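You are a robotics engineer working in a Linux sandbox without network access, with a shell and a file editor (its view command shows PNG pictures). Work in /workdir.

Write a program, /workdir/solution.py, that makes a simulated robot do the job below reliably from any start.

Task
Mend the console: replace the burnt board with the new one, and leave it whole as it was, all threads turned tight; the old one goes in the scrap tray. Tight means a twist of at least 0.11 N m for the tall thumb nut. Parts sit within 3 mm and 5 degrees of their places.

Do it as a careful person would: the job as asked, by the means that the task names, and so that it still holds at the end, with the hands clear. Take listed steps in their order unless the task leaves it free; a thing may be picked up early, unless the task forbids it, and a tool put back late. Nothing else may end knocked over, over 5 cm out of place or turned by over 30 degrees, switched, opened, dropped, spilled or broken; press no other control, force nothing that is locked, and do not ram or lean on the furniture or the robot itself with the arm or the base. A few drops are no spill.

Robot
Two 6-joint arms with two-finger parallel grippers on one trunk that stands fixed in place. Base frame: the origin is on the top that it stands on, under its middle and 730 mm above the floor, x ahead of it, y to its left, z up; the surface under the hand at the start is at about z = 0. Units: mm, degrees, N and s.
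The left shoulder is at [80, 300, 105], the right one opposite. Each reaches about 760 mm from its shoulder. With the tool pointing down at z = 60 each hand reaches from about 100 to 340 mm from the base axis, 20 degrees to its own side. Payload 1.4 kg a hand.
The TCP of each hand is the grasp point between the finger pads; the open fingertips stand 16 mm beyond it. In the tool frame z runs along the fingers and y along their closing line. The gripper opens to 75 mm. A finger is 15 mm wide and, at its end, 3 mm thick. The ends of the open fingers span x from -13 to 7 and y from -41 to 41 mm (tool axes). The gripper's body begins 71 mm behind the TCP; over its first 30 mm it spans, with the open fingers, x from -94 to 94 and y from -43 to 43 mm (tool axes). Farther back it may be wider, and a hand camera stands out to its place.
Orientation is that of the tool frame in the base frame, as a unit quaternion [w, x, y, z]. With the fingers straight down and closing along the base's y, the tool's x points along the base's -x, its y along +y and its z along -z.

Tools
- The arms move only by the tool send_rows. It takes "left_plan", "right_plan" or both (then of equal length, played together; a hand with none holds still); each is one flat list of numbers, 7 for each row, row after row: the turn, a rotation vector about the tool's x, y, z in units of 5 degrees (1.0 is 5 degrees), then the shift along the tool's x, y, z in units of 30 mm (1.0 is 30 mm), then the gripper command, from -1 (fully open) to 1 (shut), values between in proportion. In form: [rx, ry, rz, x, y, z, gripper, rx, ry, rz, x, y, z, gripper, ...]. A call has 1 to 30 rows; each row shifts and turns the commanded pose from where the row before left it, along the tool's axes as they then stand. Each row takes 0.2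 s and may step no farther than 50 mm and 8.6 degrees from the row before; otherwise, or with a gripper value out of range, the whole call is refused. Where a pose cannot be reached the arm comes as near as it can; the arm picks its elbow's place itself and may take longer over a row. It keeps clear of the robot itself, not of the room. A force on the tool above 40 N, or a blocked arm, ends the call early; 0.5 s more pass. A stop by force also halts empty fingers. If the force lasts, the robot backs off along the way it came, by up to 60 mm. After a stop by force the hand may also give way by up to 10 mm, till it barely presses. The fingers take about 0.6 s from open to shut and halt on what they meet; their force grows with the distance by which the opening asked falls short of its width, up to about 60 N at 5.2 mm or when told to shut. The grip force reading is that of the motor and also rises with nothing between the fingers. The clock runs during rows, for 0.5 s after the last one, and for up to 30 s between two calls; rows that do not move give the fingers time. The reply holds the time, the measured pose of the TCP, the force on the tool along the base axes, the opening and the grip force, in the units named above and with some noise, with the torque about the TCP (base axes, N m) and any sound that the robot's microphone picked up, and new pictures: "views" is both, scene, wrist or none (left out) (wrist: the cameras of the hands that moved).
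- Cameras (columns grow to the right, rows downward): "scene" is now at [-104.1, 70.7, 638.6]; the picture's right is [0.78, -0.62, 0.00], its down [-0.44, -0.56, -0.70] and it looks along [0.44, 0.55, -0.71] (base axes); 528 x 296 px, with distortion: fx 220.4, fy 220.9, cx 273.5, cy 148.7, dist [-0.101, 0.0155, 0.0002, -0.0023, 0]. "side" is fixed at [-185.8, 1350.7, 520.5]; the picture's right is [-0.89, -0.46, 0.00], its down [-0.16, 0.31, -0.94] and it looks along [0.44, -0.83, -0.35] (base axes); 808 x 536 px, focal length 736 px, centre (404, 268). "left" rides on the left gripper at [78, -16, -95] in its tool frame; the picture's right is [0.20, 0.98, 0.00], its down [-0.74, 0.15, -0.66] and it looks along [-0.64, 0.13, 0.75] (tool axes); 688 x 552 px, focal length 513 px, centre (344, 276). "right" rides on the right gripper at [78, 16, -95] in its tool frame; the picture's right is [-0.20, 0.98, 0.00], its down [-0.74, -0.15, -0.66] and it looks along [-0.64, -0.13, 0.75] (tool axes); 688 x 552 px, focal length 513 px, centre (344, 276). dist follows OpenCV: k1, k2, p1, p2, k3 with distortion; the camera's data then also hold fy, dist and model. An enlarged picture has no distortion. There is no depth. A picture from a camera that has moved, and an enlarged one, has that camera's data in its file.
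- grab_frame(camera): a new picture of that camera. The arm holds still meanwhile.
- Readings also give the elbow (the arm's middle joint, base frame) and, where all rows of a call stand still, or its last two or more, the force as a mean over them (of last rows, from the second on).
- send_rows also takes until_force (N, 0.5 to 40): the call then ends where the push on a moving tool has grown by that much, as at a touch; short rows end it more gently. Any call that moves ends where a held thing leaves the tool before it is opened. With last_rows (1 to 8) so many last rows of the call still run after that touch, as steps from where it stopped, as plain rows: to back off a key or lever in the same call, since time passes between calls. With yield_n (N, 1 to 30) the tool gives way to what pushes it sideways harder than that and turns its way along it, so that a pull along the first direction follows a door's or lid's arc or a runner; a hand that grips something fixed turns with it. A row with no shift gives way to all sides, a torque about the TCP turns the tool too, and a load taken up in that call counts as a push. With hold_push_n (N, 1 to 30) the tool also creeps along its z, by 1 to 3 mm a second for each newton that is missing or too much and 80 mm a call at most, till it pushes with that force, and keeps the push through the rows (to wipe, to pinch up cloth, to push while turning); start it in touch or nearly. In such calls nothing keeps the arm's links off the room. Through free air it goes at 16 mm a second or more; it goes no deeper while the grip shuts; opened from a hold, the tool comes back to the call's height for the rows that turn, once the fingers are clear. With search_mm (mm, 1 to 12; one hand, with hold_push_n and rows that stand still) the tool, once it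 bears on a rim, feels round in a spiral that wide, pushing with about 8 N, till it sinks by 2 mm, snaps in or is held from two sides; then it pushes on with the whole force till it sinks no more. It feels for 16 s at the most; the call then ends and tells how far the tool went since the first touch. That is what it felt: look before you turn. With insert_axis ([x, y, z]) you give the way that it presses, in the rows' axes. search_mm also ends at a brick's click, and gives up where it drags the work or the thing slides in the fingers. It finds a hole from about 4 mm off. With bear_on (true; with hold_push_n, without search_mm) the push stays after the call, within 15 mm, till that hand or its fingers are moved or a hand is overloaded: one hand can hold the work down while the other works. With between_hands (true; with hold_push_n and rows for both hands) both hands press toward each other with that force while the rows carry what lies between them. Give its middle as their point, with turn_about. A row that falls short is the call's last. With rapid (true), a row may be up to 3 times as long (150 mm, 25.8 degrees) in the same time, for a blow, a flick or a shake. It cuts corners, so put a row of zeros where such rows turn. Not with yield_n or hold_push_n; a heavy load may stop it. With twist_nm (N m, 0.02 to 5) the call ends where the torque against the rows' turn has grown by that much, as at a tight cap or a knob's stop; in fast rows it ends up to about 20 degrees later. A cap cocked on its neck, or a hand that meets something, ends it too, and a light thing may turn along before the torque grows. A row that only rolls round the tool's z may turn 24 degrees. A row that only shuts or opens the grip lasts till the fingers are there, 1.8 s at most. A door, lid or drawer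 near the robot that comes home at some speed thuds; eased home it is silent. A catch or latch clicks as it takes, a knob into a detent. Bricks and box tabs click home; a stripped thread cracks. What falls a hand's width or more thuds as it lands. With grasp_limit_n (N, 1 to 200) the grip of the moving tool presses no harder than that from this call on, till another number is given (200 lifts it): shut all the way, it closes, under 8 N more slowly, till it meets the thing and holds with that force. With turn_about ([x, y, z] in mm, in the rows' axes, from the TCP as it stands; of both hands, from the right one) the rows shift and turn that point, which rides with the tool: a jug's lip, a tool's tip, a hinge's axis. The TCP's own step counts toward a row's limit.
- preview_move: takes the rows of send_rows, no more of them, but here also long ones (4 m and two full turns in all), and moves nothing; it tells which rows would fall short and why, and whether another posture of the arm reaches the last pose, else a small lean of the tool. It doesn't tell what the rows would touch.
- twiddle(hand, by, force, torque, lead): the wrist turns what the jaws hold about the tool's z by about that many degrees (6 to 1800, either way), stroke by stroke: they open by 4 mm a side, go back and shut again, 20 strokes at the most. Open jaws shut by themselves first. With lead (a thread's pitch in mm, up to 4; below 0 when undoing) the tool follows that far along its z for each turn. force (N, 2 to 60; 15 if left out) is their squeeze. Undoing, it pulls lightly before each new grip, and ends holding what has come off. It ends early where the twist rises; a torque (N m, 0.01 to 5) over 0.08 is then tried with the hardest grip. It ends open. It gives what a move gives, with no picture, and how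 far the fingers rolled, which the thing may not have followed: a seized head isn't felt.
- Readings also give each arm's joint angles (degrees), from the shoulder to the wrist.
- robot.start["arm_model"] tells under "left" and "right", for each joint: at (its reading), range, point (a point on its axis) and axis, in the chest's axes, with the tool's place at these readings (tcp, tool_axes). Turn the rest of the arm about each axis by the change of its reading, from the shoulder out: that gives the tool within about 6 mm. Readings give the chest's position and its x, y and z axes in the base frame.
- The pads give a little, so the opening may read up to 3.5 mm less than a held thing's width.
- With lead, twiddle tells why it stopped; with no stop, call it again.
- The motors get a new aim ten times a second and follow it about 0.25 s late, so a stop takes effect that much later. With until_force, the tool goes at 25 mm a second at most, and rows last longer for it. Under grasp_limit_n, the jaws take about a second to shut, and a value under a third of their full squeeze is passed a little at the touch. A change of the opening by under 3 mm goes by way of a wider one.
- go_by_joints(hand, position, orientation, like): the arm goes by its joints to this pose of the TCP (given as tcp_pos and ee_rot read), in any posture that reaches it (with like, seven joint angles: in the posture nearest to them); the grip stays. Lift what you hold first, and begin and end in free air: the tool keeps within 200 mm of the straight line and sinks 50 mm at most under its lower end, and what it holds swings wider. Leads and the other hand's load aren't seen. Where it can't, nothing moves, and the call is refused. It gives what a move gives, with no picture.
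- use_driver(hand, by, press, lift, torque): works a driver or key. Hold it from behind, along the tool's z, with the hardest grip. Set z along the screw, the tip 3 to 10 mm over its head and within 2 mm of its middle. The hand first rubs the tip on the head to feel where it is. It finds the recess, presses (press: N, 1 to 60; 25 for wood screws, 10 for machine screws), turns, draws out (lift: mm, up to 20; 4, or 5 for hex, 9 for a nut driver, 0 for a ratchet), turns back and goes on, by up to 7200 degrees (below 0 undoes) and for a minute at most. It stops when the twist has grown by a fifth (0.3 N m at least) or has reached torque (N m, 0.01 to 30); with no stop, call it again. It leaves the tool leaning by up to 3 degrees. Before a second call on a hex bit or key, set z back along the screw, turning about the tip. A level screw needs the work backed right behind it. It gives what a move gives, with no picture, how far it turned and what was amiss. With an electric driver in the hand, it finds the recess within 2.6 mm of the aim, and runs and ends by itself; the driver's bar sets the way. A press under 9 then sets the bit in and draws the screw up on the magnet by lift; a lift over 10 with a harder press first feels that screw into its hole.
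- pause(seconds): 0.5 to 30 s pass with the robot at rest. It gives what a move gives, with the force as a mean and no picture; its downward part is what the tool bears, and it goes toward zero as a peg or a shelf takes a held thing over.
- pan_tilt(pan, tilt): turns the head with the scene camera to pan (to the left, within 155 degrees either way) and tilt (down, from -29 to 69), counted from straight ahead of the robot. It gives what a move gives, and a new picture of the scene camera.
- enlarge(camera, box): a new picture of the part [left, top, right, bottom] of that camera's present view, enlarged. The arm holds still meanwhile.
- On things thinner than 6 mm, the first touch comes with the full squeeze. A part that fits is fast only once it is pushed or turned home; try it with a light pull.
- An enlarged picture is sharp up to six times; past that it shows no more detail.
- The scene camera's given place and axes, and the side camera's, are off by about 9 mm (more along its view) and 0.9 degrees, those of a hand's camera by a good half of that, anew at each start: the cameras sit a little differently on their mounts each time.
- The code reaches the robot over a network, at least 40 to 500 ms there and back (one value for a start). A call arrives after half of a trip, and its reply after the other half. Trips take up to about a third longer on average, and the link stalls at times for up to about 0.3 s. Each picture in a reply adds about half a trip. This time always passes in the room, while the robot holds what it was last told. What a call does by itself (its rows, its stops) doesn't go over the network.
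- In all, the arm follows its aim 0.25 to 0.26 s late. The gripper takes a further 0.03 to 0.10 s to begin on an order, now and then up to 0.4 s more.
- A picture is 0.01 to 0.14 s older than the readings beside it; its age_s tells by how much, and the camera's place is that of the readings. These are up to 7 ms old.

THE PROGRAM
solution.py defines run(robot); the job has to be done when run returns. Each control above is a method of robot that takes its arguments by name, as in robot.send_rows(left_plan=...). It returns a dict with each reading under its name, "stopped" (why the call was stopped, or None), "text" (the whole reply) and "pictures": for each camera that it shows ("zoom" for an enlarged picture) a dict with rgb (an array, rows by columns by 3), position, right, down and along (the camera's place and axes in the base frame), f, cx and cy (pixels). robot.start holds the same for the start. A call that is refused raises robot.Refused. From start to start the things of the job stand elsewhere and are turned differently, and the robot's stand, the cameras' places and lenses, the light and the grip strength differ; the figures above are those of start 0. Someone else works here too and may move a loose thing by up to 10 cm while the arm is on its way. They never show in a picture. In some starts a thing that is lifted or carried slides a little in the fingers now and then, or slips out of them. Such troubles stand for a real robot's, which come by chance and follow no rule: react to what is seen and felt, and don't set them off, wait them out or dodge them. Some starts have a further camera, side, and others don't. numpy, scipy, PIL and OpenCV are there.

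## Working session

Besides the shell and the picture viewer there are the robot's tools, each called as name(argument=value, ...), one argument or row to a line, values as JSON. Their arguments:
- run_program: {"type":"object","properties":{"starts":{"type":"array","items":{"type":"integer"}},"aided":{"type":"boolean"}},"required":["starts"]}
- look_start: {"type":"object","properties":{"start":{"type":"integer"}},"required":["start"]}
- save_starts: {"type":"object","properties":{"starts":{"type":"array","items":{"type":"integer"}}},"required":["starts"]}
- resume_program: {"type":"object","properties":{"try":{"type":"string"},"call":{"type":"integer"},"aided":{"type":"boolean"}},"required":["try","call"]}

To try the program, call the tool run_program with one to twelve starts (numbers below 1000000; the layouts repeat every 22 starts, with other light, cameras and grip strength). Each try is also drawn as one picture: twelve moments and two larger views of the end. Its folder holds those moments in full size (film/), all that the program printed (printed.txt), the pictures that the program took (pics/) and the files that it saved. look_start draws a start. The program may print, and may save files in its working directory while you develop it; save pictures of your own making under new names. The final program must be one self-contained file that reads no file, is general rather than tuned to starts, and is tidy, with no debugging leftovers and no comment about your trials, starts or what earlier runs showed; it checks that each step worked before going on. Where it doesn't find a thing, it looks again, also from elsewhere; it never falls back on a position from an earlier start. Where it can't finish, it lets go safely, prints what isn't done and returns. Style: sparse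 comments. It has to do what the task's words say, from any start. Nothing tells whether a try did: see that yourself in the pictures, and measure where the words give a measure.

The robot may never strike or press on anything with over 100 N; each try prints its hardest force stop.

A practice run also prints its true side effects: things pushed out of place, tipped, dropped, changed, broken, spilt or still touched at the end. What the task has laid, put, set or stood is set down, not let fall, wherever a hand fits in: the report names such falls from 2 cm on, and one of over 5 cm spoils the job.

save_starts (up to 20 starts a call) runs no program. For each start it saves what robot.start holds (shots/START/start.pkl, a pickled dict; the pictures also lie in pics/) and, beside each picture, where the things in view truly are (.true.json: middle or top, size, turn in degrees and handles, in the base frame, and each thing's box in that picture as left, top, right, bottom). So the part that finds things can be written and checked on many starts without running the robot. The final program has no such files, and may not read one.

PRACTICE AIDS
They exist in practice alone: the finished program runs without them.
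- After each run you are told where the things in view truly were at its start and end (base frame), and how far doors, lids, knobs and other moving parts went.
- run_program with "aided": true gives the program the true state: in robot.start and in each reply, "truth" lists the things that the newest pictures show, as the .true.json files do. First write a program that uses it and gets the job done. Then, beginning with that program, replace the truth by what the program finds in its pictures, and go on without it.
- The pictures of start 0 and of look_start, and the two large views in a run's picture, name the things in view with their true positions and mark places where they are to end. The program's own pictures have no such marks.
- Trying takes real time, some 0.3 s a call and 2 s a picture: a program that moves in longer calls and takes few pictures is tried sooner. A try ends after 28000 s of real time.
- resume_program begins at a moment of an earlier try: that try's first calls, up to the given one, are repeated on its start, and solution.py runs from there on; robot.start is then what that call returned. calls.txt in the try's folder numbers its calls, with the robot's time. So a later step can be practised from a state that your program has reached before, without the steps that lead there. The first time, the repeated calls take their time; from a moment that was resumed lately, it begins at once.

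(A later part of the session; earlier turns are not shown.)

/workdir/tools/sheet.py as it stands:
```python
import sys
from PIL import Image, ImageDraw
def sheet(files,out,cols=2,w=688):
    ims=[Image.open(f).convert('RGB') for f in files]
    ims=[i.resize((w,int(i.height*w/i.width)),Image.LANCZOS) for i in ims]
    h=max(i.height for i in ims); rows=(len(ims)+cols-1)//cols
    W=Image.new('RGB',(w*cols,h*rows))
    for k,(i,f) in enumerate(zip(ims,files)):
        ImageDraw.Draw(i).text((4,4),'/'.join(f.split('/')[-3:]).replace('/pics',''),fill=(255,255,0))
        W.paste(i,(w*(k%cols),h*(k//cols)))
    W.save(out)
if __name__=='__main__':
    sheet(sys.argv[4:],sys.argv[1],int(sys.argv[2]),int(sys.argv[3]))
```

View /workdir/view/a.jpg

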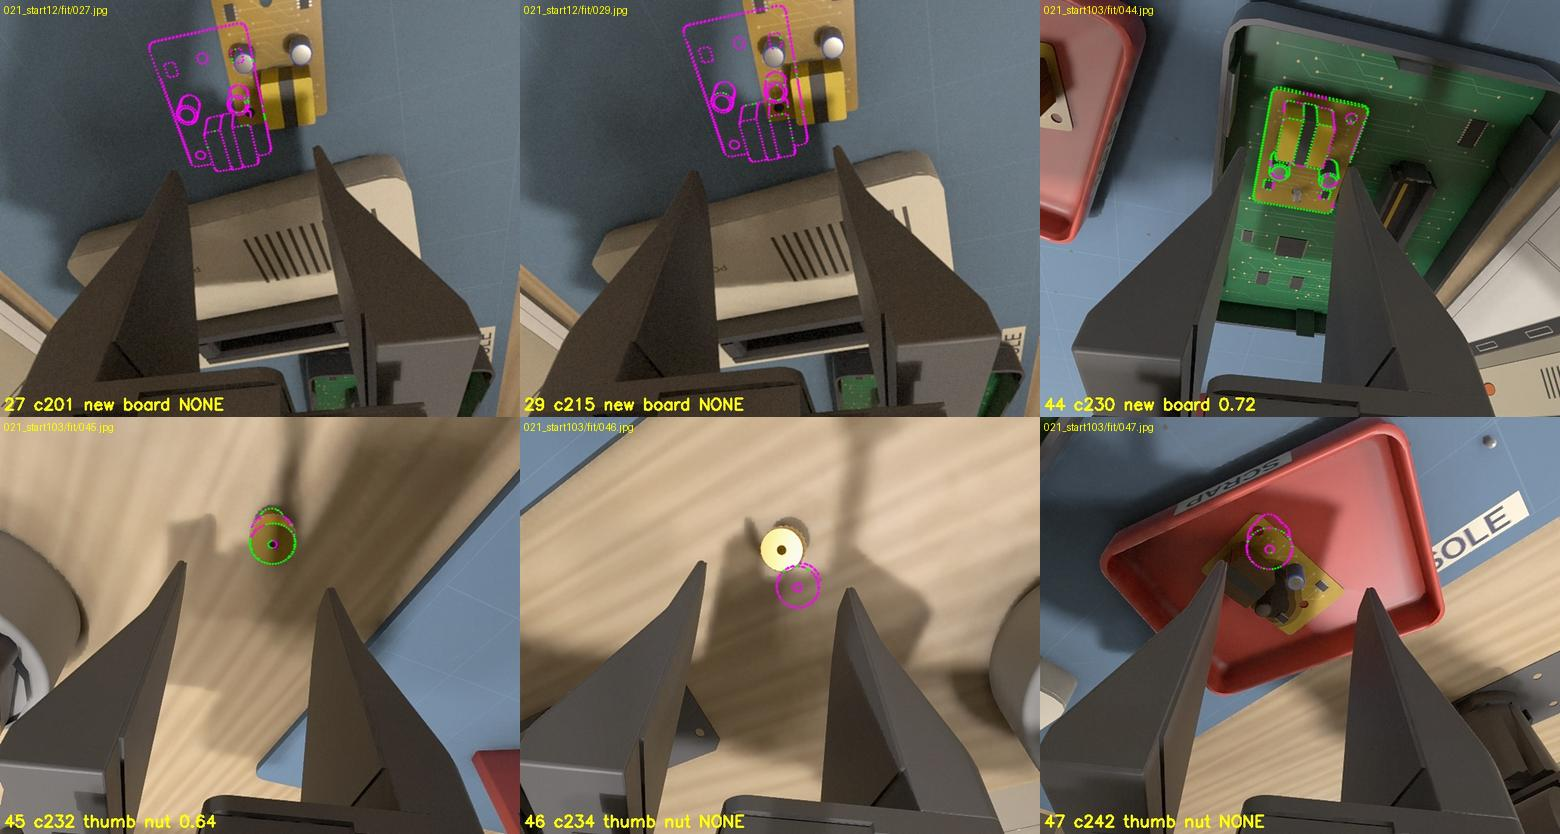

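```bash
cd /workdir; ls runs/021_start5 | head -30; cat runs/021_start5/printed.txt | head; W=200 tools/lg 021_start5 200 | head -48
```

```text
calls.txt
film
film.png
fit
log.pkl
log.txt
pics
printed.txt
solution.py
state0.pkl
state1.pkl
state2.pkl
Stopped: nothing bears the cartridge. Not done: take the cartridge out, take the top shell off, undo the thumb nut, put the burnt board in the scrap tray, fit the new board, start the nut, screw, close the shell, put the cartridge in.
 0.0 c0 STEP 0 find the parts
 1.0 c2 mount [-0.9 -1.7 -4.9 -0.2 0.1 0.6]
 6.8 c3 mv go 20 [-32.7 635.6 135.9 105.3 0.2 0.3] err [-2.1 -2.6 0.9 -0.3 0.2 0.3] F [-0.6 -0.3 1.3] M 0.05 gap 74.9
 10.1 c7 spot top shell [322.1 239.8 30. -130.7] 0.73
 12.8 c9 spot new board [329.2 -92.7 6. -5.9] 0.77
 12.8 c9 spot scrap tray None 0
 12.8 c9 spot top shell [319.3 230.9 30. -132.9] 0.69
 12.8 c9 spot scrap tray [221.9 485.4 6. -91.9] 0.89
 16.4 c11 STEP 1 plan
 16.4 c11 spot for top shell [260. 20. 6. 180.]
 16.4 c11 STEP 2 take the cartridge out
 16.4 c11 spot for cartridge [380. 500. 6. -90.]
 21.7 c12 mv go 21 [339.2 220.7 128.4 48.8 0.1 0.8] err [-1.1 -3.5 0.4 -0.8 0.1 -0.6] F [1.7 -0.1 0.6] M -0.02 gap 74.9
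 21.7 c13 fit#0 top shell 0.93 [-12.9 6.5 -0.7 0.2 1.8 3.6]
 21.7 c13 see top shell [333.2 243.1 28.9 -127.1] 12.1 bend [-1.6 0.9]
 23.3 c14 mv go 2 [352.7 226.9 125. 52.6 0.3 0.2] err [0.4 -1.7 -1.9 -0.2 0.3 -0.3] F [-3.1 0.8 -1.4] M 0.02 gap 74.9
 23.3 c15 fit#1 top shell 0.94 [-1.3 0.2 -0.2 0.1 -0. 0.3]
 23.3 c15 see top shell [334. 244.1 28.7 -126.7] 1.4 bend [-1.6 1. ]
 25.1 c16 mv go 4 [353.5 229.9 101.4 53.7 0.1 0.1] err [0.2 0.2 2.7 -0.1 0.1 0.5] F [2.4 -0.5 0.3] M 0.01 gap 33.4
 25.1 c17 fit#2 top shell 0.95 [0.1 0.1 0.6 0. -0. 0. ]
 25.1 c17 see top shell [334. 244. 29.3 -126.7] 0.1 bend [-1.5 1. ]
 27.3 c18 mv go 5 [354. 229. 84.4 53.1 -0.1 0. ] err [0.7 -0.7 -0.9 -0. -0.1 -0.2] F [-0.8 0.5 1.5] M 0.02 gap 33.4
 28.9 c19 grip (0, 40) 13.3 [354.2 229.6 84. 53. -0.2 -0.1]
 29.9 c20 mv go 2 [353.3 230. 86.4 53. -0. -0.2] err [-0.9 0.4 -5.6 0.1 0.2 0. ] F [-2.6 -0.1 -7.8] M 0.02 gap 13.3
 31.4 c21 ! send_rows {'heard': 'pop'}
 31.4 c21 mv go 4 [354.8 229.7 97.9 52.9 -0. -0.2] err [0.6 0.1 -2.1 0.1 0.2 -0.1] F [-0.4 -0.2 -2.1] M 0.04 gap 13.3
 33.8 c22 mv go 9 [355.2 229.5 137.4 53. -0.2 -0.1] err [1. -0.1 -1.6 0. 0. -0. ] F [0.2 -0.2 -1.1] M -0.02 gap 13.3
 37.0 c23 ! send_rows {'stopped': 'stopped in row 13 (left hand): the held thing left the tool; the commanded pose is now the measured one'}
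 37.0 c23 mv go 13 [379.4 497. 137.1 89.7 -0.4 -1.2] err [-0.6 -2.9 39. 1.1 -0.4 -0.3] F [-0.9 -1.2 -0.9] M 0.03 gap 0.0
 37.0 c24 fit#3 cartridge NONE
 40.5 c25 mv go 10 [379.1 498.5 87.4 89.7 0.3 -0.7] err [-0.9 -1.4 6.3 0.6 0.3 -0.3] F [-0.1 0. 0.4] M 0.02 gap 0.0
 41.9 c26 mv touch 1 [379.1 498.2 83.4 89.8 0.4 -0.2] err [-0.9 -1.7 -1. 0.2 0.4 -0.2] F [-0.9 -1. 0.4] M 0.01 gap 0.0
 43.3 c27 mv touch 1 [379.7 498.7 83.2 89.8 0.1 -0. ] err [-0.3 -1.2 1.8 -0. 0.1 -0.2] F [0.5 -0.3 1.2] M -0.01 gap 0.0
 44.7 c28 mv touch 1 [378.7 499.2 78.6 90. 0.2 0. ] err [-1.3 -0.7 0.2 -0.1 0.2 0. ] F [0.6 -0. 1.1] M -0.01 gap 0.0
 46.1 c29 mv touch 1 [379.5 500. 77.5 90. 0. -0.1] err [-0.5 0.1 2.1 0.1 0. 0. ] F [0.5 -0.1 1.1] M 0.02 gap 0.0
 47.5 c30 mv touch 1 [379.1 499.7 72.4 90. 0.1 -0. ] err [-0.9 -0.2 0. -0. 0.1 0. ] F [0.4 -0.2 1.1] M 0.0 gap 0.0
 49.0 c31 mv touch 1 [379.4 499.7 70.3 90. 0. -0.1] err [-0.6 -0.2 0.9 0.1 0. 0. ] F [0.2 -0.1 1.1] M 0.01 gap 0.0
 50.4 c32 mv touch 1 [379.7 499.8 67. 90. 0. -0.1] err [-0.3 -0.1 0.6 0.1 0. 0. ] F [-0.1 -0.3 1.4] M 0.03 gap 0.0
 51.8 c33 mv touch 1 [379.1 499.6 62.4 90. 0.1 -0. ] err [-0.9 -0.3 -1. -0. 0.1 0. ] F [0.1 -0.6 0.9] M 0.02 gap 0.0
 53.2 c34 mv touch 1 [379.6 500.2 60.2 90. 0. -0.1] err [-0.4 0.3 -0.2 0.1 0. 0. ] F [0.3 -0.1 0.9] M 0.06 gap 0.0
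 54.6 c35 mv touch 1 [379.9 500.4 57.3 90. 0. -0.1] err [-0.1 0.5 -0.1 0.1 0. 0. ] F [-0. 0.2 0.9] M 0.04 gap 0.0
 54.6 c35 touch None
 54.6 c35 END
```

```bash
cd /workdir; grep -h "  ! " runs/021_start*/log.txt | grep -v "joints allow" | sed 's/^.*! //' | cut -c1-260 | sed 's/[0-9.]\+/N/g' | sort | uniq -c | sort -rn | head -20; grep -n "twist\|STEP 8" runs/021_start101/log.txt | cut -c1-250 | head; grep -A7 -B2 "twist" runs/021_start101/log.txt | sed 's/  */ /g' | cut -c1-170 | head -40
```

```text
     15 send_rows {'heard': 'pop'}
      7 send_rows {'left hand out of reach, approached as far as the arm can': 'row N (row N: joint N at its end (N is at the shoulder); short by N mm and N degrees)'}
      3 send_rows {'stopped': 'stopped in row N (left hand): the torque grew by the amount asked; the commanded pose is now the measured one'}
      2 send_rows {'stopped': 'stopped in row N (left hand): the held thing left the tool; the commanded pose is now the measured one'}
      2 send_rows {'left hand out of reach, approached as far as the arm can': "row N (row N: the arm would meet the robot's body; short by N mm and N degrees)"}
      2 send_rows {'heard': 'snap'}
      1 send_rows {'left hand out of reach, approached as far as the arm can': 'row N (row N: joint N, N at its end (N is at the shoulder); short by N mm and N degrees)'}
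477: 598.0 c327 STEP 8 screw
```

```bash
cd /workdir; grep -A9 -B2 "torque grew" runs/021_start101/log.txt | sed 's/  */ /g' | cut -c1-170 | head -40; echo; W=170 tools/lg 021_start102 400 "fit#\|see console\|see top" | grep -A200 "torque grew" | cut -c1-150 | head -90
```

```text
 852.6 c450 grip (0, 30) 17.8 [388.4 300.1 54.7 102.2 -0. 0. ]
 854.4 c451 mv push 2 [388.6 299.9 53.3 102.2 -0. 0. ] err [ 0.2 -0.2 1.6 -0. 0. -0. ] F [1.1 1.4 6.2] M -0.06 gap 17.8
 862.6 c452 ! send_rows {'stopped': 'stopped in row 24 (left hand): the torque grew by the amount asked; the commanded pose is now the measured one'}
 862.6 c452 mv stroke 28 [385.5 296.3 49.2 -42.8 0. 0.4] err [-3.1 -2.5 -0.1 -2.4 2.6 58.9] F [-0.2 0.8 0. ] M -0.11 gap 17.8
 864.2 c453 mv stroke 1 [385.3 294.9 49.6 -43.8 0.1 0.5] err [ 0.1 -1.7 0.4 -0.3 0.2 4. ] F [-0.1 -0.7 -0.1] M 0.1 gap 17.8
 865.7 c454 mv stroke 1 [385.1 294.8 49.6 -44.8 0.1 0.6] err [ 0.2 -0.4 0. -0.3 0.2 4. ] F [-0.3 -0.3 0.1] M 0.1 gap 17.8
 867.3 c455 mv stroke 1 [385.5 294.9 49.7 -45.7 0.1 0.7] err [ 0.8 -0.2 0.1 -0.2 0.1 4.1] F [ 2. -0.7 0. ] M 0.14 gap 17.8
 868.8 c456 mv stroke 1 [385.4 294.9 49.8 -46.6 0.3 0.7] err [ 0.3 -0.3 0.1 -0.2 0.4 4. ] F [ 1.2 -0.3 -0. ] M 0.11 gap 17.8
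 870.3 c457 mv stroke 1 [385.4 294.9 49.7 -47.4 0.4 0.7] err [ 0.4 -0.3 -0.1 -0.2 0.2 4.2] F [ 1.2 -0.3 0.1] M 0.15 gap 17.8
 871.9 c458 mv stroke 1 [385.4 294.9 49.7 -48.2 0.5 0.7] err [ 0.4 -0.3 0. -0.1 0.3 4.2] F [ 1.6 -0.5 0.1] M 0.14 gap 17.8
 873.4 c459 mv stroke 1 [385.2 295.1 49.7 -49. 0.6 0.7] err [ 0.2 -0.1 0. -0.1 0.3 4.2] F [ 0.8 -0.4 0. ] M 0.2 gap 17.8
 875.0 c460 mv stroke 1 [385.2 295. 49.7 -49.8 0.6 0.7] err [ 0.4 -0.4 0. -0.2 0.2 4.2] F [ 1.1 -0.6 -0.1] M 0.14 gap 17.8

 673.1 c363 ! send_rows {'stopped': 'stopped in row 24 (left hand): the torque grew by the amount asked; the commanded pose is now the measured one'}
 673.1 c363 mv stroke 28 [370.2 263.1 49.8 -58.6 0.5 0.4] err [-2.4 -0.8 3.3 -1.2 1.4 49.9] F [0. 0.8 0.3] M -0.13 gap 19.0
 674.6 c364 mv stroke 1 [370.4 262.8 50.2 -60.8 0.4 0.6] err [0.3 -0.5 0.4 -0.3 -0.1 2.7] F [2.4 -2.3 0.7] M 0.13 gap 19.0
 676.0 c365 mv stroke 1 [370.4 262.9 50.3 -62.9 0.5 0.9] err [0.1 -0.1 0.1 -0.3 0.1 2.9] F [2.2 -2.3 -0.5] M 0.13 gap 19.0
 677.4 c366 mv stroke 1 [370.4 263.4 50.3 -65.2 0.5 1.1] err [0.1 0.3 0. -0.2 -0. 2.7] F [2.5 -2. -0. ] M 0.19 gap 19.0
 678.9 c367 mv stroke 1 [370.1 263.7 50.3 -67.5 0.6 1.2] err [-0.2 0.1 0. -0.2 0.1 2.7] F [2.4 -2.2 -0.1] M 0.15 gap 18.9
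 680.3 c368 mv stroke 1 [370.1 263.9 50.3 -69.5 0.7 1.3] err [0. -0. 0. -0.2 0.1 3. ] F [1.3 -2.1 -0.2] M 0.19 gap 18.9
 681.7 c369 mv stroke 1 [370.2 264.1 50.3 -71.9 0.7 1.3] err [0.1 -0. 0. -0.1 0. 2.6] F [1.2 -2.2 0. ] M 0.15 gap 18.8
 683.1 c370 mv stroke 1 [370.1 264.4 50.3 -74.4 0.6 1.4] err [-0.1 0.1 0. -0.2 -0.2 2.5] F [2.2 -2.1 -0.3] M 0.12 gap 18.8
 685.1 c371 mv stroke 1 [370.3 264.2 50.4 -77.5 0.6 1.5] err [0.2 -0.4 0.1 -0.1 0. 2. ] F [2. -1.9 -0.2] M 0.14 gap 18.5
 686.5 c372 mv stroke 1 [370.3 264.3 50.4 -80.5 0.5 1.6] err [-0. -0.1 0. -0.2 -0.2 2. ] F [2.4 -1.8 -0.3] M 0.12 gap 18.2
 687.9 c373 mv stroke 1 [370.3 263.9 50.5 -83.5 0.5 1.9] err [-0. -0.6 0.1 -0.4 -0. 2. ] F [2.4 -2.3 -1. ] M 0.08 gap 18.1
 689.3 c374 mv stroke 1 [370.3 263.8 50.5 -86. 0.5 2.2] err [0. -0.3 0. -0.3 -0.1 2.5] F [2.6 -2.6 -1.2] M 0.14 gap 17.9
 690.8 c375 mv stroke 1 [370.3 263.8 50.5 -88.2 0.4 2.4] err [0. -0.2 0. -0.2 -0.2 2.8] F [2.6 -1.9 -0.7] M 0.19 gap 17.8
 692.2 c376 mv stroke 1 [369.9 263.8 50.6 -90.5 0.3 2.5] err [-0.4 -0.2 0.1 -0.2 -0.2 2.7] F [2.2 -2.2 -0.7] M 0.2 gap 17.8
 693.6 c377 mv stroke 1 [369.4 264.1 50.4 -93. 0.4 2.7] err [-0.5 0. -0.2 -0.2 -0. 2.6] F [2.9 -2.3 -0.8] M 0.21 gap 17.8
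 695.0 c378 mv stroke 1 [369.4 264. 50.4 -95.2 0.6 2.7] err [0. -0.4 -0. -0.1 0.2 2.8] F [2.5 -1.7 -0.7] M 0.23 gap 17.8
 696.5 c379 mv stroke 1 [369.4 264.1 50.4 -97.4 0.6 2.8] err [0. -0.2 -0. -0.2 -0.1 2.7] F [3. -2.2 -0.6] M 0.24 gap 17.9
 698.7 c381 grip (34.2,) 33.9 [369.4 264.1 50.1 -96.5 0.5 2.9]
 700.1 c382 mv go 4 [372.9 263.8 82.2 -96.4 -0.6 3. ] err [3.5 -0.3 2.1 -0.1 -1. 0.2] F [0.8 0.1 -1.8] M -0.05 gap 33.9
 700.1 c382 STEP 9 close the shell
 707.9 c384 mv go 31 [433.4 483.4 82.5 91.6 0.3 -0.1] err [-11.8 4. 0.6 0.1 0.3 1.8] F [-1.8 -0.3 -0.2] M -0.04 gap 75.0
 710.0 c386 mv go 4 [432.8 482.2 61.2 91. 0.4 0.6] err [-10.4 0.2 1.3 -0.6 0.4 1. ] F [-0.3 0.3 0.7] M 0.02 gap 51.1
 711.0 c387 mv settle 1 [433.4 482. 59.1 90.7 0.5 0.5] err [-9.8 0. -0.8 -0.5 0.5 0.7] F [-2.6 -1.6 0.4] M 0.0 gap 51.1
 712.0 c388 mv settle 1 [434.2 479.3 57.2 90.4 1.2 0.6] err [-9. -2.7 -2.7 -0.6 1.2 0.4] F [-4.8 -3. -0.8] M -0.05 gap 51.1
 713.0 c389 mv settle 1 [435.3 477.7 57.3 90.1 1.2 0.6] err [-7.9 -4.3 -2.6 -0.6 1.2 0.1] F [-3.5 -1.7 -0.2] M 0.02 gap 51.1
 714.1 c390 mv settle 1 [435.7 476.2 57.4 89.8 1.2 0.6] err [-7.5 -5.8 -2.5 -0.6 1.2 -0.2] F [-3.8 -1.6 -0.8] M -0.01 gap 51.1
 716.1 c392 mv go 4 [435.3 473. 43.1 89.7 1.3 1. ] err [-8.7 -6. -3. -1. 1.3 -0.1] F [-0.3 0.5 2.7] M 0.09 gap 51.0
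 717.3 c393 mv settle 1 [437.2 474.7 43.2 89.4 1.1 0.6] err [-6.8 -4.3 -2.9 -0.6 1.1 -0.4] F [-3.7 -2. 0.5] M 0.05 gap 51.1
 718.4 c394 mv settle 1 [436.9 477.1 43.3 89.8 0.9 0.5] err [-7.1 -1.9 -2.8 -0.4 0.9 0.1] F [-2. -1.7 0.5] M -0.04 gap 51.1
 719.4 c395 mv settle 1 [438.5 474.7 43.2 89.8 0.8 0.7] err [-5.5 -4.3 -2.9 -0.7 0.8 0.1] F [-4.1 -0.4 0.3] M -0.02 gap 51.1
 720.6 c396 grip (0, 200) 31.4 [441.6 475.1 43.5 89.9 0.3 0.4]
 721.8 c397 mv go 3 [438.7 473.5 45.6 89.9 0.8 0.8] err [-2.9 -1.6 -5.9 -0.3 0.5 -0. ] F [0.7 0.5 -2.5] M 0.02 gap 31.4
 723.3 c398 mv go 4 [436.3 471.8 53. 90.1 1.3 1. ] err [-5.3 -3.3 -6.5 -0.6 1.1 0.2] F [-0.4 -0.3 -2. ] M -0.08 gap 31.4
 724.5 c399 mv go 3 [434.3 470.6 52.8 90. 1.8 1.3] err [-7.3 -4.5 -10.7 -0.9 1.5 0.1] F [-2.6 -1.2 -2.7] M 0.04 gap 31.4
 727.5 c400 mv go 12 [327.6 250.4 129.7 67.2 0.8 0.7] err [-1.4 -8.1 -1.5 -0.1 0.5 -0.2] F [2.9 0. 0.3] M -0.01 gap 31.4
 730.1 c402 mv go 6 [406.8 221.9 85.2 68. 2.5 0. ] err [-4.4 -1.3 -8.6 0.6 2.3 0.5] F [0.6 0.4 -0.2] M -0.03 gap 31.4
 730.1 c403 WATCH off [3.2 -4.9 18.9 -2. -0.5 0.5] tip [3.2 -4.7 19.1] inhand [-4.6 0. -2.6 0.7 0.5 -180. ]
 731.8 c404 mv go 2 [411.5 222.8 75.8 68.3 1.1 0.2] err [0.4 -0.1 -5.3 0.1 0.6 0.7] F [3.8 0.4 -0.1] M 0.01 gap 31.4
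 731.8 c405 WATCH off [0.3 -0. 8.9 -0.6 -0.1 0.7] tip [0.3 0.2 8.9] inhand [-4.6 0. -2.6 0.7 0.5 -180. ]
 733.5 c406 mv go 1 [412.1 223. 74.9 68.2 0.8 0.1] err [1. 0.1 -1.2 0.2 0.3 0.7] F [4.3 0.5 -0.5] M 0.01 gap 31.4
 733.5 c407 WATCH off [-0.1 0.6 7.9 -0.4 0. 0.7] tip [-0.1 0.8 7.9] inhand [-4.6 0. -2.6 0.7 0.5 -180. ]
 736.0 c408 mv go 4 [411.7 221.9 71.7 68.1 0.2 0.4] err [0.6 -1. 3.6 -0.1 -0.3 0.6] F [3.3 -0.3 0.6] M 0.02 gap 31.4
 736.0 c409 WATCH off [1. 1.1 4.4 0.3 -0. 0.6] tip [1. 1.3 4.4] inhand [-4.6 0. -2.6 0.7 0.5 -180. ]
 739.5 c410 mv go 10 [411.2 221.2 68.8 67.9 0.6 0.5] err [0.1 -1.7 0.7 -0.2 0.1 0.4] F [-3.2 0.2 -1.2] M -0.06 gap 31.4
 739.5 c411 WATCH off [1.9 0.7 1.6 -0. -0.2 0.4] tip [1.9 0.8 1.7] inhand [-4.6 0. -2.6 0.7 0.5 -180. ]
 743.3 c412 ! send_rows {'heard': 'snap'}
 743.3 c412 mv go 10 [411.1 221.8 65.6 68. 0.3 0.5] err [-0. -1.1 16.5 -0.2 -0.2 0.5] F [4.2 -0.4 15.5] M -0.1 gap 31.4
 743.3 c413 WATCH off [1.2 0.2 -1.2 -0.4 0. 0.4] tip [1.2 0.4 -1.3] inhand [-4.6 -0.1 -2.7 0.9 -0.4 -179.9]
 746.2 c415 grip (47.5,) 47.3 [410.6 221.1 67.3 68. 0.3 0.7]
 747.6 c416 mv go 4 [413. 220.1 101.4 67.9 -0.3 0.6] err [2.4 -1. 4.1 0.1 -0.6 -0.1] F [0. 0.5 -1.7] M -0.05 gap 47.3
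 747.6 c417 MISFIT top shell [2.4 1.1 0.7 -0.1 0.1 0.3]
 747.6 c417 STEP 10 put the cartridge in
 751.5 c418 mv go 13 [104.6 110.8 107.9 30.5 -0.4 0.5] err [4.2 -8.2 4.1 -0.5 -0.3 0.7] F [0.5 -0.5 0.8] M -0.04 gap 75.0
 751.5 c419 see cartridge [100.8 120.7 -0.5 -151. ] 1.9 bend [0.5 1.1]
 754.2 c420 mv go 4 [102. 115.9 85.2 30.1 -0.2 0.7] err [1.2 -4.8 3.7 -0.7 -0.1 1.1] F [-0.6 -1.7 1.1] M 0.03 gap 33.5
 755.2 c421 mv settle 1 [103.2 115.1 83. 29.9 -0.5 1. ] err [2.4 -5.6 1.5 -1. -0.4 0.9] F [-1.5 0.6 1.6] M 0.03 gap 33.5
 756.3 c422 mv settle 1 [102.7 117. 82.2 29.7 -0.5 0.5] err [1.9 -3.7 0.7 -0.5 -0.4 0.7] F [0.1 -1.2 1. ] M -0.01 gap 33.5
 757.3 c423 mv settle 1 [100.9 119.1 80.4 29.7 -0.1 0. ] err [0.1 -1.6 -1.1 -0. -0.1 0.7] F [0.3 -1.9 0.9] M -0.01 gap 33.5
 758.3 c424 mv settle 1 [101.7 119.8 82.3 29.8 0.2 -0. ] err [0.9 -0.9 0.8 0. 0.2 0.8] F [-1.2 0.4 -2.4] M 0.02 gap 33.5
 758.3 c425 see cartridge [101.6 120.8 -0.2 -150.7] 0.9 bend [0.5 1.1]
 760.6 c426 mv go 4 [101.7 119.5 62.5 30. 0.9 -1.6] err [0.1 -1.3 -5.3 1.6 0.9 0.7] F [-0.5 -1. 1.2] M 0.02 gap 33.5
 761.6 c427 mv settle 1 [102.1 120.5 64.8 30.3 0.3 -0.7] err [0.5 -0.3 -3. 0.7 0.4 1. ] F [-0.2 -1.3 1.2] M 0.02 gap 33.5
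 762.6 c428 mv settle 1 [101.6 120.5 67.4 29.9 0.3 -0.6] err [-0. -0.3 -0.4 0.6 0.3 0.6] F [0.1 0.2 -2. ] M 0.04 gap 33.5
 764.5 c429 grip (0, 40) 13.4 [102.5 119.7 69.3 30. 0.2 -0.1]
 765.7 c430 mv go 3 [103.1 119.4 75.8 30.1 0.4 -0.3] err [0.6 -0.3 -1.5 0.2 0.2 0.1] F [1. 0.2 -3.1] M 0.03 gap 13.4
 766.9 c431 mv go 3 [103.1 118. 88.5 29.9 0.3 -0.5] err [0.6 -1.7 -0.8 0.3 0.1 -0.1] F [1.2 0.3 -2.2] M -0.03 gap 13.4
 770.6 c432 mv go 15 [406.8 234.4 151.1 68.8 1.5 -0.8] err [-6. 7.3 -2.2 0.8 1.5 1.3] F [-4.4 0.6 -2.8] M 0.04 gap 13.4
 772.3 c434 mv go 1 [410.4 225.7 152.3 68.7 0.6 -0.2] err [-2. 1.5 -1.1 0.2 0.6 0.9] F [-2.4 0.4 -1.2] M -0.03 gap 13.4
 772.3 c435 WATCH off [-0.8 -2.8 65.4 -0.4 -0. 0.9] tip [-0.8 -2.5 65.4] inhand [1.2 0.4 0.7 -0.1 0.3 -179.9]
 774.4 c436 mv go 3 [408.3 224.6 142.3 68.7 0.7 -0.3] err [-4. 0.5 0.4 0.2 0.6 0.9] F [4.6 -0.1 1. ] M 0.01 gap 13.4
 774.4 c437 WATCH off [1.5 -5.3 54.4 -0.8 -0.2 1. ] tip [1.5 -5. 54.5] inhand [1.3 0.4 0.6 -0.4 0.3 -180. ]
 776.5 c438 mv go 2 [411.6 224.1 137.5 68.5 0.5 -0.3] err [-1.2 0.1 -0.4 -0. 0.4 0.8] F [-0.6 0.6 0.5] M 0.05 gap 13.4
 776.5 c439 WATCH off [2.5 -0.4 51.8 0.2 -1.9 0.8] tip [2.5 -0.1 52.4] inhand [1. 0.1 -0.2 -3.4 0.8 -179.9]
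 778.5 c440 mv go 1 [413.5 222.8 136.2 68.4 -0.6 -1.6] err [1.2 -1.3 1.4 -0.6 -0.2 0.7] F [2.8 0. -0.1] M -0.06 gap 13.4
 778.5 c441 WATCH off [1.9 2.1 50.1 0.4 -0.7 0.6] tip [1.9 2.3 50.4] inhand [1.1 0. -0.5 -3.6 1.1 -179.9]
 780.4 c442 mv go 1 [411.6 224.4 135.3 68.3 0. -2.3] err [-0.8 0.1 0.2 -0.1 0.2 0.5] F [3.2 0.3 0.1] M 0.02 gap 13.4
 780.4 c443 WATCH off [1.5 0. 49.1 0.2 -0.5 0.6] tip [1.5 0.2 49.3] inhand [1.4 -0.1 -0.7 -4. 1.6 -179.9]
 783.1 c444 mv go 4 [413.8 225.1 127.1 68.1 -0.2 -2.9] err [1.6 -0.1 -1.1 0.2 -0.1 0.4] F [-0.2 0.3 0.7] M 0.03 gap 13.4
 783.1 c445 WATCH off [-1.9 1.4 42.2 0.3 1.9 0.1] tip [-1.9 1.4 41.5] inhand [2.3 -0.1 -0.6 -1.6 2.1 -179.7]
 790.5 c446 ! send_rows {'heard': 'snap'}
 791.9 c447 mv go 31 [413.5 225.9 83.2 68.4 -0.1 -0.6] err [0.6 0.1 16.3 -0.9 -1. 0.4] F [2. 2.1 13.8] M -0.08 gap 13.4
 791.9 c448 WATCH off [0.4 1.9 -0.9 1.4 -0.3 0.4] tip [0.4 2. -0.8] inhand [2.3 -0.1 -0.6 -1.6 2.1 -179.7]
 795.1 c450 grip (29.5,) 29.4 [413.6 225.8 84.4 68.6 -0.5 -0.5]
 796.5 c451 mv go 4 [414. 225.6 115.1 68.9 -1.1 -0.4] err [0.4 -0.2 0.7 -0.1 -0.6 0.3] F [0.3 -0.3 -1.6] M -0.07 gap 29.4
 796.5 c452 MISFIT cartridge [1.2 0.3 -0.2 0.4 -0.8 0.5]
 801.1 c453 mv go 16 [180.7 515.4 162.3 61.1 -0.2 -0.3] err [-9.2 -9.8 2.3 0.3 -0.2 1.1] F [1.3 1.6 1.1] M 0.04 gap 29.4
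 801.1 c453 END
```

```bash
cd /workdir; ls runs/021_start5/film runs/021_start5/pics | head -50; python3 tools/sheet.py view/a.jpg 2 780 runs/021_start5/fit/003.jpg $(ls runs/021_start5/film/* | tail -3)
```

```text
runs/021_start5/film:
00_0s.png
01_7s.png
02_8s.png
03_10s.png
04_13s.png
05_16s.png
06_27s.png
07_34s.png
08_40s.png
09_46s.png
10_52s.png
11_55s.png

runs/021_start5/pics:
000_left.json
000_left.png
000_right.json
000_right.png
000_scene.json
000_scene.png
000_side.json
000_side.png
002_left.json
002_left.png
005_scene.json
005_scene.png
006_zoom.json
006_zoom.png
007_scene.json
007_scene.png
008_zoom.json
008_zoom.png
009_scene.json
009_scene.png
010_zoom.json
010_zoom.png
011_scene.json
011_scene.png
012_zoom.json
012_zoom.png
015_left.json
015_left.png
017_left.json
017_left.png
019_left.json
019_left.png
028_left.json
028_left.png
```

View /workdir/view/a.jpg

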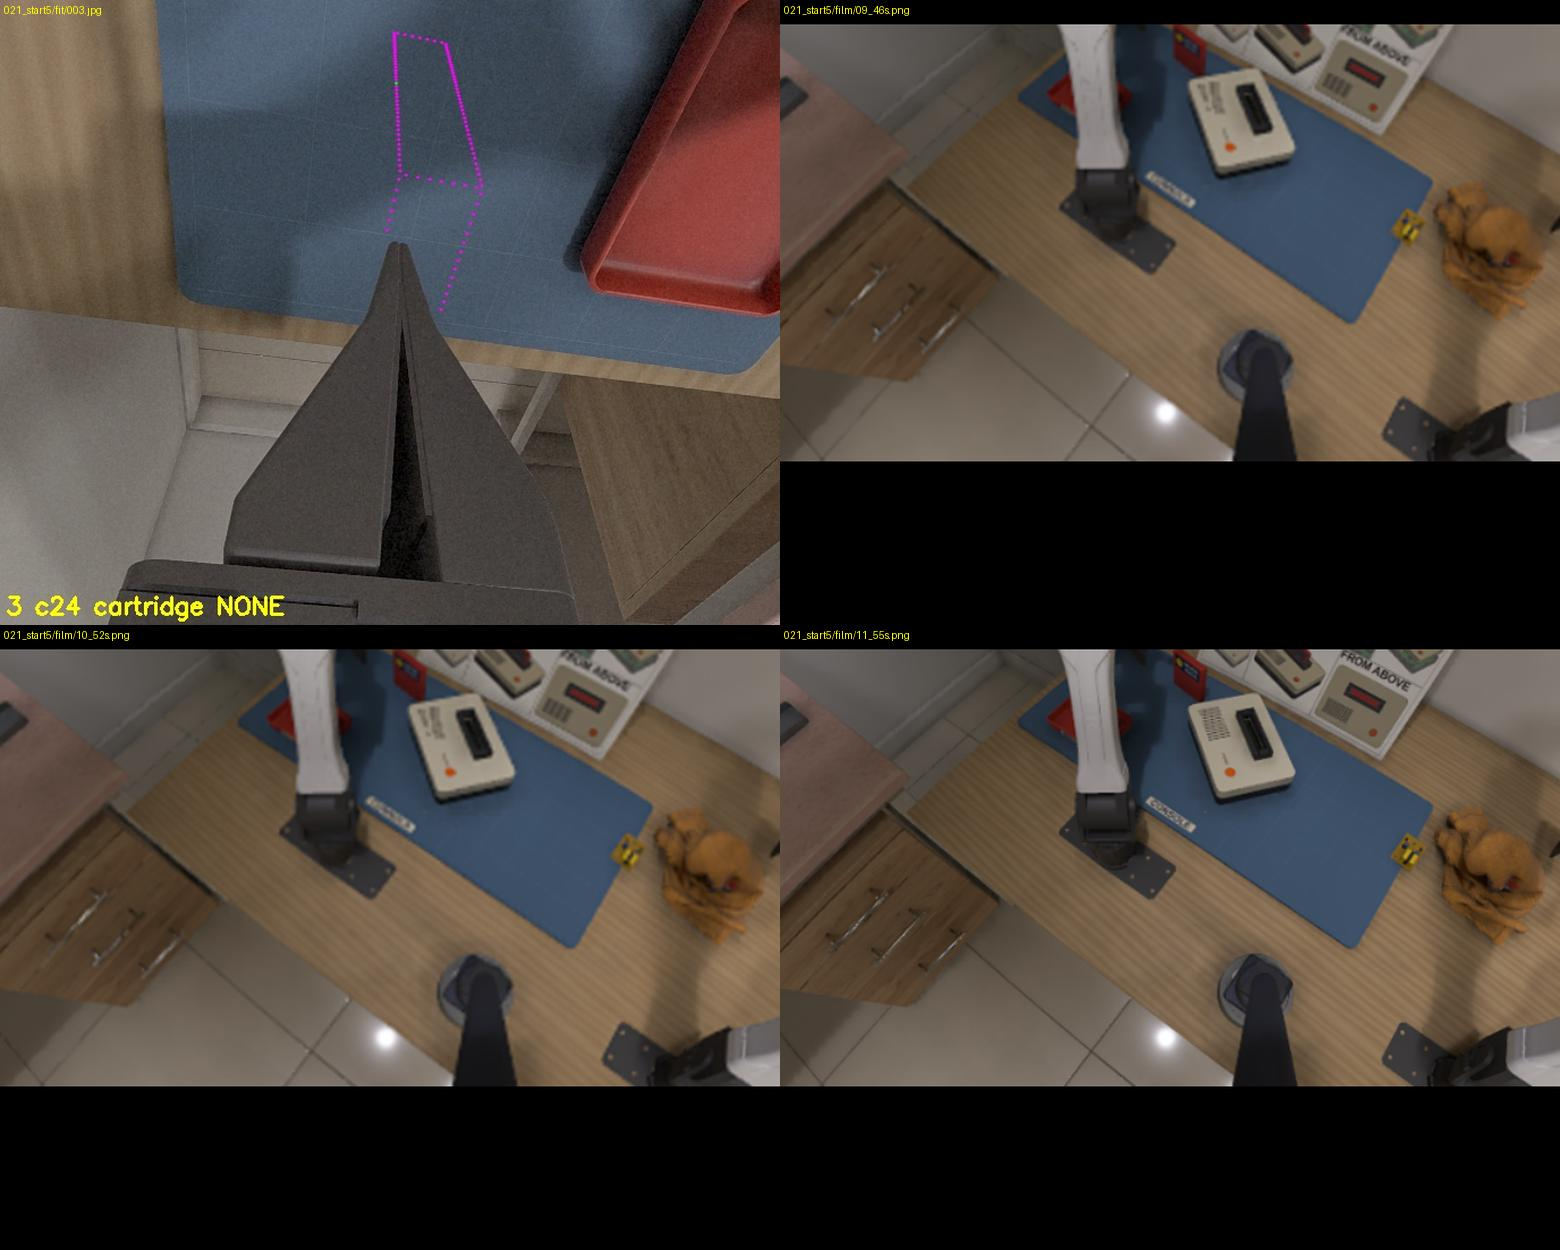

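```bash
cd /workdir; W=150 tools/lg 021_start106 400 "fit#\|see console\|see top" | grep -A200 "STEP 9" | grep "WATCH\|!\|mv go\|STEP" | cut -c1-125 | sed -n '4,34p'; echo; W=150 tools/lg 021_start109 22 "fit#"; grep -h "mv push" runs/021_start10[12369]/log.txt runs/021_start{12,20}/log.txt | sed 's/  */ /g; s/\[ /[/g' | awk '{print}' | grep -o "err.*" | awk '{print $4,$11}' | tr -d ']' | tr '\n' ';' | cut -c1-1500
```

```text
 754.3 c396 mv go 4 [209.7 -84.9 49.2 -178.9 -0.3 1. ] err [10. -6. 5. -1. -0.3 1.2] F [0.4 -2. 0.6] M -0.02 gap 51.9
 760.3 c401 mv go 3 [213.1 -93.3 64.7 -178.6 -0.7 2.5] err [4.8 -8.1 8.9 -1.5 -0.3 0.3] F [-0.4 2.8 -1.9] M -0.02 gap 31.3
 761.3 c402 mv go 2 [211. -83.3 64. -178.4 0.1 0.2] err [2.7 1.9 -3.8 0.8 0.4 0.6] F [0.1 2.9 -2.4] M -0.04 gap 31.3
 770.8 c404 mv go 40 [271. 305.3 136.2 52.3 -0.7 -0. ] err [-2.6 -6.5 -0.9 0.2 -0.8 0.8] F [1.4 0.3 -0.5] M -0.01 gap 31.3
 773.3 c406 mv go 6 [339.9 254.4 94.2 52.7 1.3 0.3] err [-3.1 -3.1 -2.3 -0.1 1.1 0.9] F [-0.6 -1. -0.1] M 0.02 gap 31.3
 773.3 c407 WATCH off [5.3 -0.6 25. 0.1 -1. 0.1] tip [5.3 -0.5 25.4] inhand [-8.5 -0.1 3. 0. 1.5 -179.2]
 775.1 c408 mv go 4 [345.9 257.8 82. 53.1 -0.1 -0.3] err [2.7 0.3 -1. -0.2 -0.8 0.5] F [0.2 0.4 0.9] M -0.02 gap 31.3
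 775.1 c409 WATCH off [-2. 2.5 12.7 0.8 0.4 0.5] tip [-2. 2.6 12.6] inhand [-8.5 -0.1 3.1 0.1 1.5 -179.2]
 776.6 c410 mv go 2 [344.6 257.1 78. 52.8 0.4 -0.8] err [1.4 -0.4 -0. 0.2 -0.4 0.2] F [-0.5 -0.2 -0.6] M -0.02 gap 31.3
 776.6 c411 WATCH off [-0.7 1.5 9. 0.2 0.4 0.2] tip [-0.7 1.6 8.9] inhand [-8.5 -0.1 3. 0. 1.5 -179.2]
 778.2 c412 mv go 1 [342.3 257.4 76.3 52.9 1. -0.6] err [-0.9 -0.1 -0.7 0. 0.2 0.3] F [0.1 0.3 -0.5] M -0.03 gap 31.3
 778.2 c413 WATCH off [0.8 -0.8 7.4 -0.2 -0.1 0.3] tip [0.8 -0.7 7.4] inhand [-8.5 -0.1 3. 0. 1.5 -179.2]
 780.0 c414 mv go 1 [342.3 257.6 76.3 53. 1. -0.6] err [-0.9 0.1 -0.7 0.1 0.2 0.4] F [-1.8 0.8 -1.5] M -0.02 gap 31.3
 780.0 c415 WATCH off [0.7 -0.9 7.4 -0.2 -0.1 0.4] tip [0.7 -0.8 7.4] inhand [-8.5 -0.1 3. 0. 1.4 -179.2]
 782.5 c416 mv go 4 [345.2 256.5 73.2 52.9 0.4 -0.2] err [2. -1. 3.2 -0.3 -0.4 0.3] F [1.1 0.1 5.2] M -0.15 gap 31.3
 782.5 c417 WATCH off [-0.3 2.5 4. 0.5 -0. 0.3] tip [-0.3 2.6 4. ] inhand [-8.4 -0.1 3. 0.1 1.5 -179.2]
 786.3 c418 mv go 11 [344.9 256.5 74.3 53. -0.1 -0.5] err [1.7 -1. 4.3 -0.1 -0.9 0.4] F [-1.3 0.7 2.6] M -0.14 gap 31.3
 786.3 c419 WATCH off [-0.4 2.5 5.1 0.7 0.5 0.4] tip [-0.4 2.6 4.9] inhand [-8.5 -0.1 3. -0. 1.4 -179.2]
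 790.2 c420 mv go 11 [344.8 256.4 74.2 53. 0. -0.6] err [1.6 -1.1 4.2 -0. -0.7 0.4] F [-0.9 0.8 2.9] M -0.19 gap 31.3
 790.2 c421 WATCH off [-0.2 2.3 5.1 0.5 0.4 0.4] tip [-0.2 2.5 4.9] inhand [-8.5 -0.1 3. -0.1 1.4 -179.2]
 791.9 c422 mv go 3 [345.2 257.3 79.3 53.1 0.5 -0.6] err [2. -0.2 -3.7 -0. -0.1 0.5] F [-1.8 0.2 -2.2] M -0.01 gap 31.3
 791.9 c423 WATCH off [-0.9 1.8 10.3 0.1 0. 0.5] tip [-0.9 1.9 10.3] inhand [-8.5 -0.1 3. -0.1 1.4 -179.2]
 793.5 c424 mv go 1 [347.3 257.3 79.7 53.1 -0.1 -0.6] err [4.1 -0.2 1.7 0. -0.7 0.5] F [2.8 0.1 -1.6] M 0.0 gap 31.3
 793.5 c425 WATCH off [-2.5 3.7 10.6 0.6 0.5 0.5] tip [-2.5 3.9 10.4] inhand [-8.5 -0.1 3. -0.1 1.4 -179.3]
 795.3 c426 mv go 2 [345. 257.5 78.1 53. -0.1 -0.8] err [1.8 -0. 1.1 0.2 -0.8 0.5] F [1.9 0.3 0. ] M -0.02 gap 31.3
 795.3 c427 WATCH off [-1.4 1.8 9. 0.5 0.6 0.5] tip [-1.4 1.9 8.8] inhand [-8.5 -0.1 3. -0.1 1.4 -179.3]
 796.9 c428 mv go 1 [342.6 257.3 76.1 53.1 1. -0.6] err [-0.6 -0.2 -0.9 0. 0.3 0.6] F [-3.8 1.1 1.2] M 0.02 gap 31.3
 796.9 c429 WATCH off [0.9 -0.6 7.2 -0.3 -0.2 0.6] tip [0.9 -0.4 7.3] inhand [-8.5 -0.1 3. -0.1 1.4 -179.3]
 799.4 c430 mv go 4 [344.4 257. 75.3 53.1 0.5 -0.6] err [1.3 -0.5 5.3 -0. -0.1 0.6] F [-0.4 0.3 7. ] M 0.07 gap 31.3
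 799.4 c431 WATCH off [-0.2 1.3 6.3 0.1 0.1 0.6] tip [-0.2 1.5 6.3] inhand [-8.5 -0.1 3. -0.1 1.4 -179.3]
 803.2 c432 mv go 11 [345.1 255.5 74.5 52.9 0. -0.3] err [2. -2. 4.5 -0.3 -0.6 0.4] F [-1.7 1.1 1.8] M -0.17 gap 31.3

 289.2 c162 mv go 2 [394. 321.6 54.4 -97.9 0. -0.2] err [-0.6 0.1 -0.6 0.2 0. 0.4] F [0.2 0.1 2.5] M 0.02 gap 38.1
 291.1 c163 grip (0, 30) 18.0 [394.7 321. 52.1 -98. 0.1 0. ]
 294.7 c164 ! send_rows {'stopped': 'stopped in row 15 (left hand): the held thing left the tool; the commanded pose is now the measured one'}
 294.7 c164 mv stroke 28 [407.4 318.5 54.2 -9.8 -3.2 0.4] err [12.8 -2.1 -0.4 -1. 0.2 -115.8] F [1.7 0.1 2. ] M 0.01 gap 0.0
 296.5 c165 mv push 3 [406.5 319.6 62.5 -13.3 -3.3 0.6] err [-0.9 1.1 1.3 -0.1 -0.1 -3.5] F [0.4 0.2 -1.8] M 0.0 gap 0.0
 297.6 c166 mv go 2 [402.5 321. 73.2 -15.7 -2.8 0.5] err [-4. 1.4 2.7 0.1 0.6 -2.4] F [-1.4 0.4 -1.4] M 0.05 gap 0.0
 298.7 c167 mv go 3 [402.4 321.1 87.6 -17.1 -2.3 0.6] err [-4.1 1.5 0.1 0.1 1.1 -3.8] F [-3.1 0.5 -0.9] M -0.01 gap 0.0
 298.7 c167 spot for thumb nut [400. 500. 6. -30.]
 301.2 c168 mv go 9 [408.9 499.3 66.3 -13.5 1.1 -0.4] err [9. -0.7 6.4 0.2 0.9 -4. ] F [-0.5 0.8 0.6] M 0.01 gap 0.0
 303.3 c170 mv go 5 [411.4 500.7 48.5 -13.3 0. -0.3] err [11.5 0.7 5.6 0.1 -0.1 -3.8] F [2.7 0.7 0.6] M -0.02 gap 0.0
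 304.6 c171 mv touch 1 [411.3 501.2 47.2 -12.2 -0.2 -0.2] err [11.4 1.2 1.7 0.1 -0.4 -2.6] F [3.6 1.3 0.6] M -0.02 gap 0.0
 306.0 c172 mv touch 1 [410. 503.1 43.5 -11.9 -0.2 -0.4] err [10.1 3.1 1. 0.2 -0.4 -2.4] F [3.6 1.7 0.5] M -0.03 gap 0.0
 307.4 c173 mv touch 1 [409.4 503.6 41.3 -11.8 -0.3 -0.4] err [9.5 3.6 1.8 0.2 -0.5 -2.3] F [3.2 1.5 0.5] M 0.02 gap 0.0
 308.7 c174 mv touch 1 [409.2 504.5 39.7 -11.6 -0.4 -0.5] err [9.3 4.5 3.2 0.3 -0.6 -2.1] F [3.4 1.4 0.3] M -0.02 gap 0.0
 310.1 c175 mv touch 1 [408.2 504.8 35.9 -11.5 -0.3 -0.4] err [8.3 4.8 2.4 0.2 -0.5 -1.9] F [3.2 1.1 0.7] M -0.02 gap 0.0
 311.6 c176 mv touch 1 [408.7 505.1 34.9 -11.5 -0.5 -0.4] err [8.8 5.1 4.4 0.3 -0.7 -1.9] F [2.7 1.3 0.3] M -0.04 gap 0.0
 312.9 c177 mv touch 1 [408.9 505.4 32. -11.5 -0.7 -0.4] err [9. 5.4 4.5 0.3 -0.9 -1.9] F [3.2 1.1 0.7] M -0.04 gap 0.0
 314.3 c178 mv touch 1 [408.6 505.5 29.7 -11.4 -0.8 -0.5] err [8.7 5.5 5.2 0.4 -1. -1.8] F [2.9 1. 0.6] M -0.05 gap 0.0
 315.7 c179 mv touch 1 [409. 505.9 28.3 -11.4 -0.8 -0.7] err [9.1 5.9 6.8 0.5 -1. -1.8] F [2.5 1. 0.8] M -0.05 gap 0.0
 317.0 c180 mv touch 1 [408.7 505.9 25.3 -11.4 -0.8 -0.7] err [8.8 5.9 6.8 0.5 -1. -1.8] F [3.2 1.1 0.9] M -0.02 gap 0.0
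 317.0 c180 touch None
 317.0 c180 END
-6.4 -10.8;-6.2 -2.;-6.4 -9.8;-6.5 -9.8;-6.1 -8.6;-6.2 -8.4;-6.2 -0.6;-6.6 -8.2;-6.3 -8.4;-6.4 -8.2;-0.4 -2.4;2.9 6.2;-5.4 -7.9;1.7 0.8;2.6 8.3;1.3 0.4;2.5 0.1;2.5 1.3;1.8 8.4;2.6 0.7;1.7 5.5;2. 1.2;1.6 1.4;-6.8 -9.6;-6.4 -9.6;-6.8 -8.6;-6.6 -7.;-6.5 -7.6;-6.7 -8.6;-6.4 -8.4;-6.5 -7.6;-6.6 -7.8;-6.7 -8.8;-2.2 -1.8;2.9 0.8;-5. 2.;3. 0.4;2.1 5.5;2.8 0.1;2.9 0.6;2.8 6.;2.8 0.7;2.8 7.1;2.7 1.;2.8 6.8;2.9 0.7;-6.2 -7.3;-6.6 -7.3;-6.8 -8.9;-6.6 -9.4;-6.6 -8.1;-6.6 -7.2;-6.6 -6.8;-6.6 -7.1;-6.7 -7.7;-6.5 -8.;-2.4 -1.9;-6.1 -9.9;-6.5 -8.;-6.4 -10.5;-6.6 -11.1;-6.5 -10.2;-6.3 -10.3;-6.5 -9.6;-6.6 -10.1;-6.4 -1.8;-6.5 -10.3;0.3 -2.2;2.6 6.2;-5.3 -9.4;2.8 0.9;2.8 0.6;2.8 0.6;2.8 0.4;2.8 1.1;2.8 5.1;2.7 7.5;2.8 1.4;2.9 5.3;2.8 0.3;-6.6 -9.1;-6.6 -8.5;-6.7 -8.5;-6.5 -8.6;-6.7 -7.5;-6.4 -7.8;-6.5 -7.2;-6.7 -7.5;-6.5 -7.7;-6.6 -6.4;-3.3 -2.;1.3 -1.8;-6.6 -8.6;-6.5 -9.9;-6.5 -9.8;-6.4 -9.6;-6.6 -9.7;-6.7 -8.7;-6.6 -8.5;-6.8 -8.3;-6.7 -1.6;-6.6 -7.8;-1.5 -1.8;-6.3 -7.4;-6.6 -0.9;-6.6 -8.6;-6.5 -9.6;-6.3 -11.3;-6.4 -9.5;-6.2 -6.4;-6.3 -10.7;-6.4 -8.6;-6.4 -8.9;0.7 -1.5;
```

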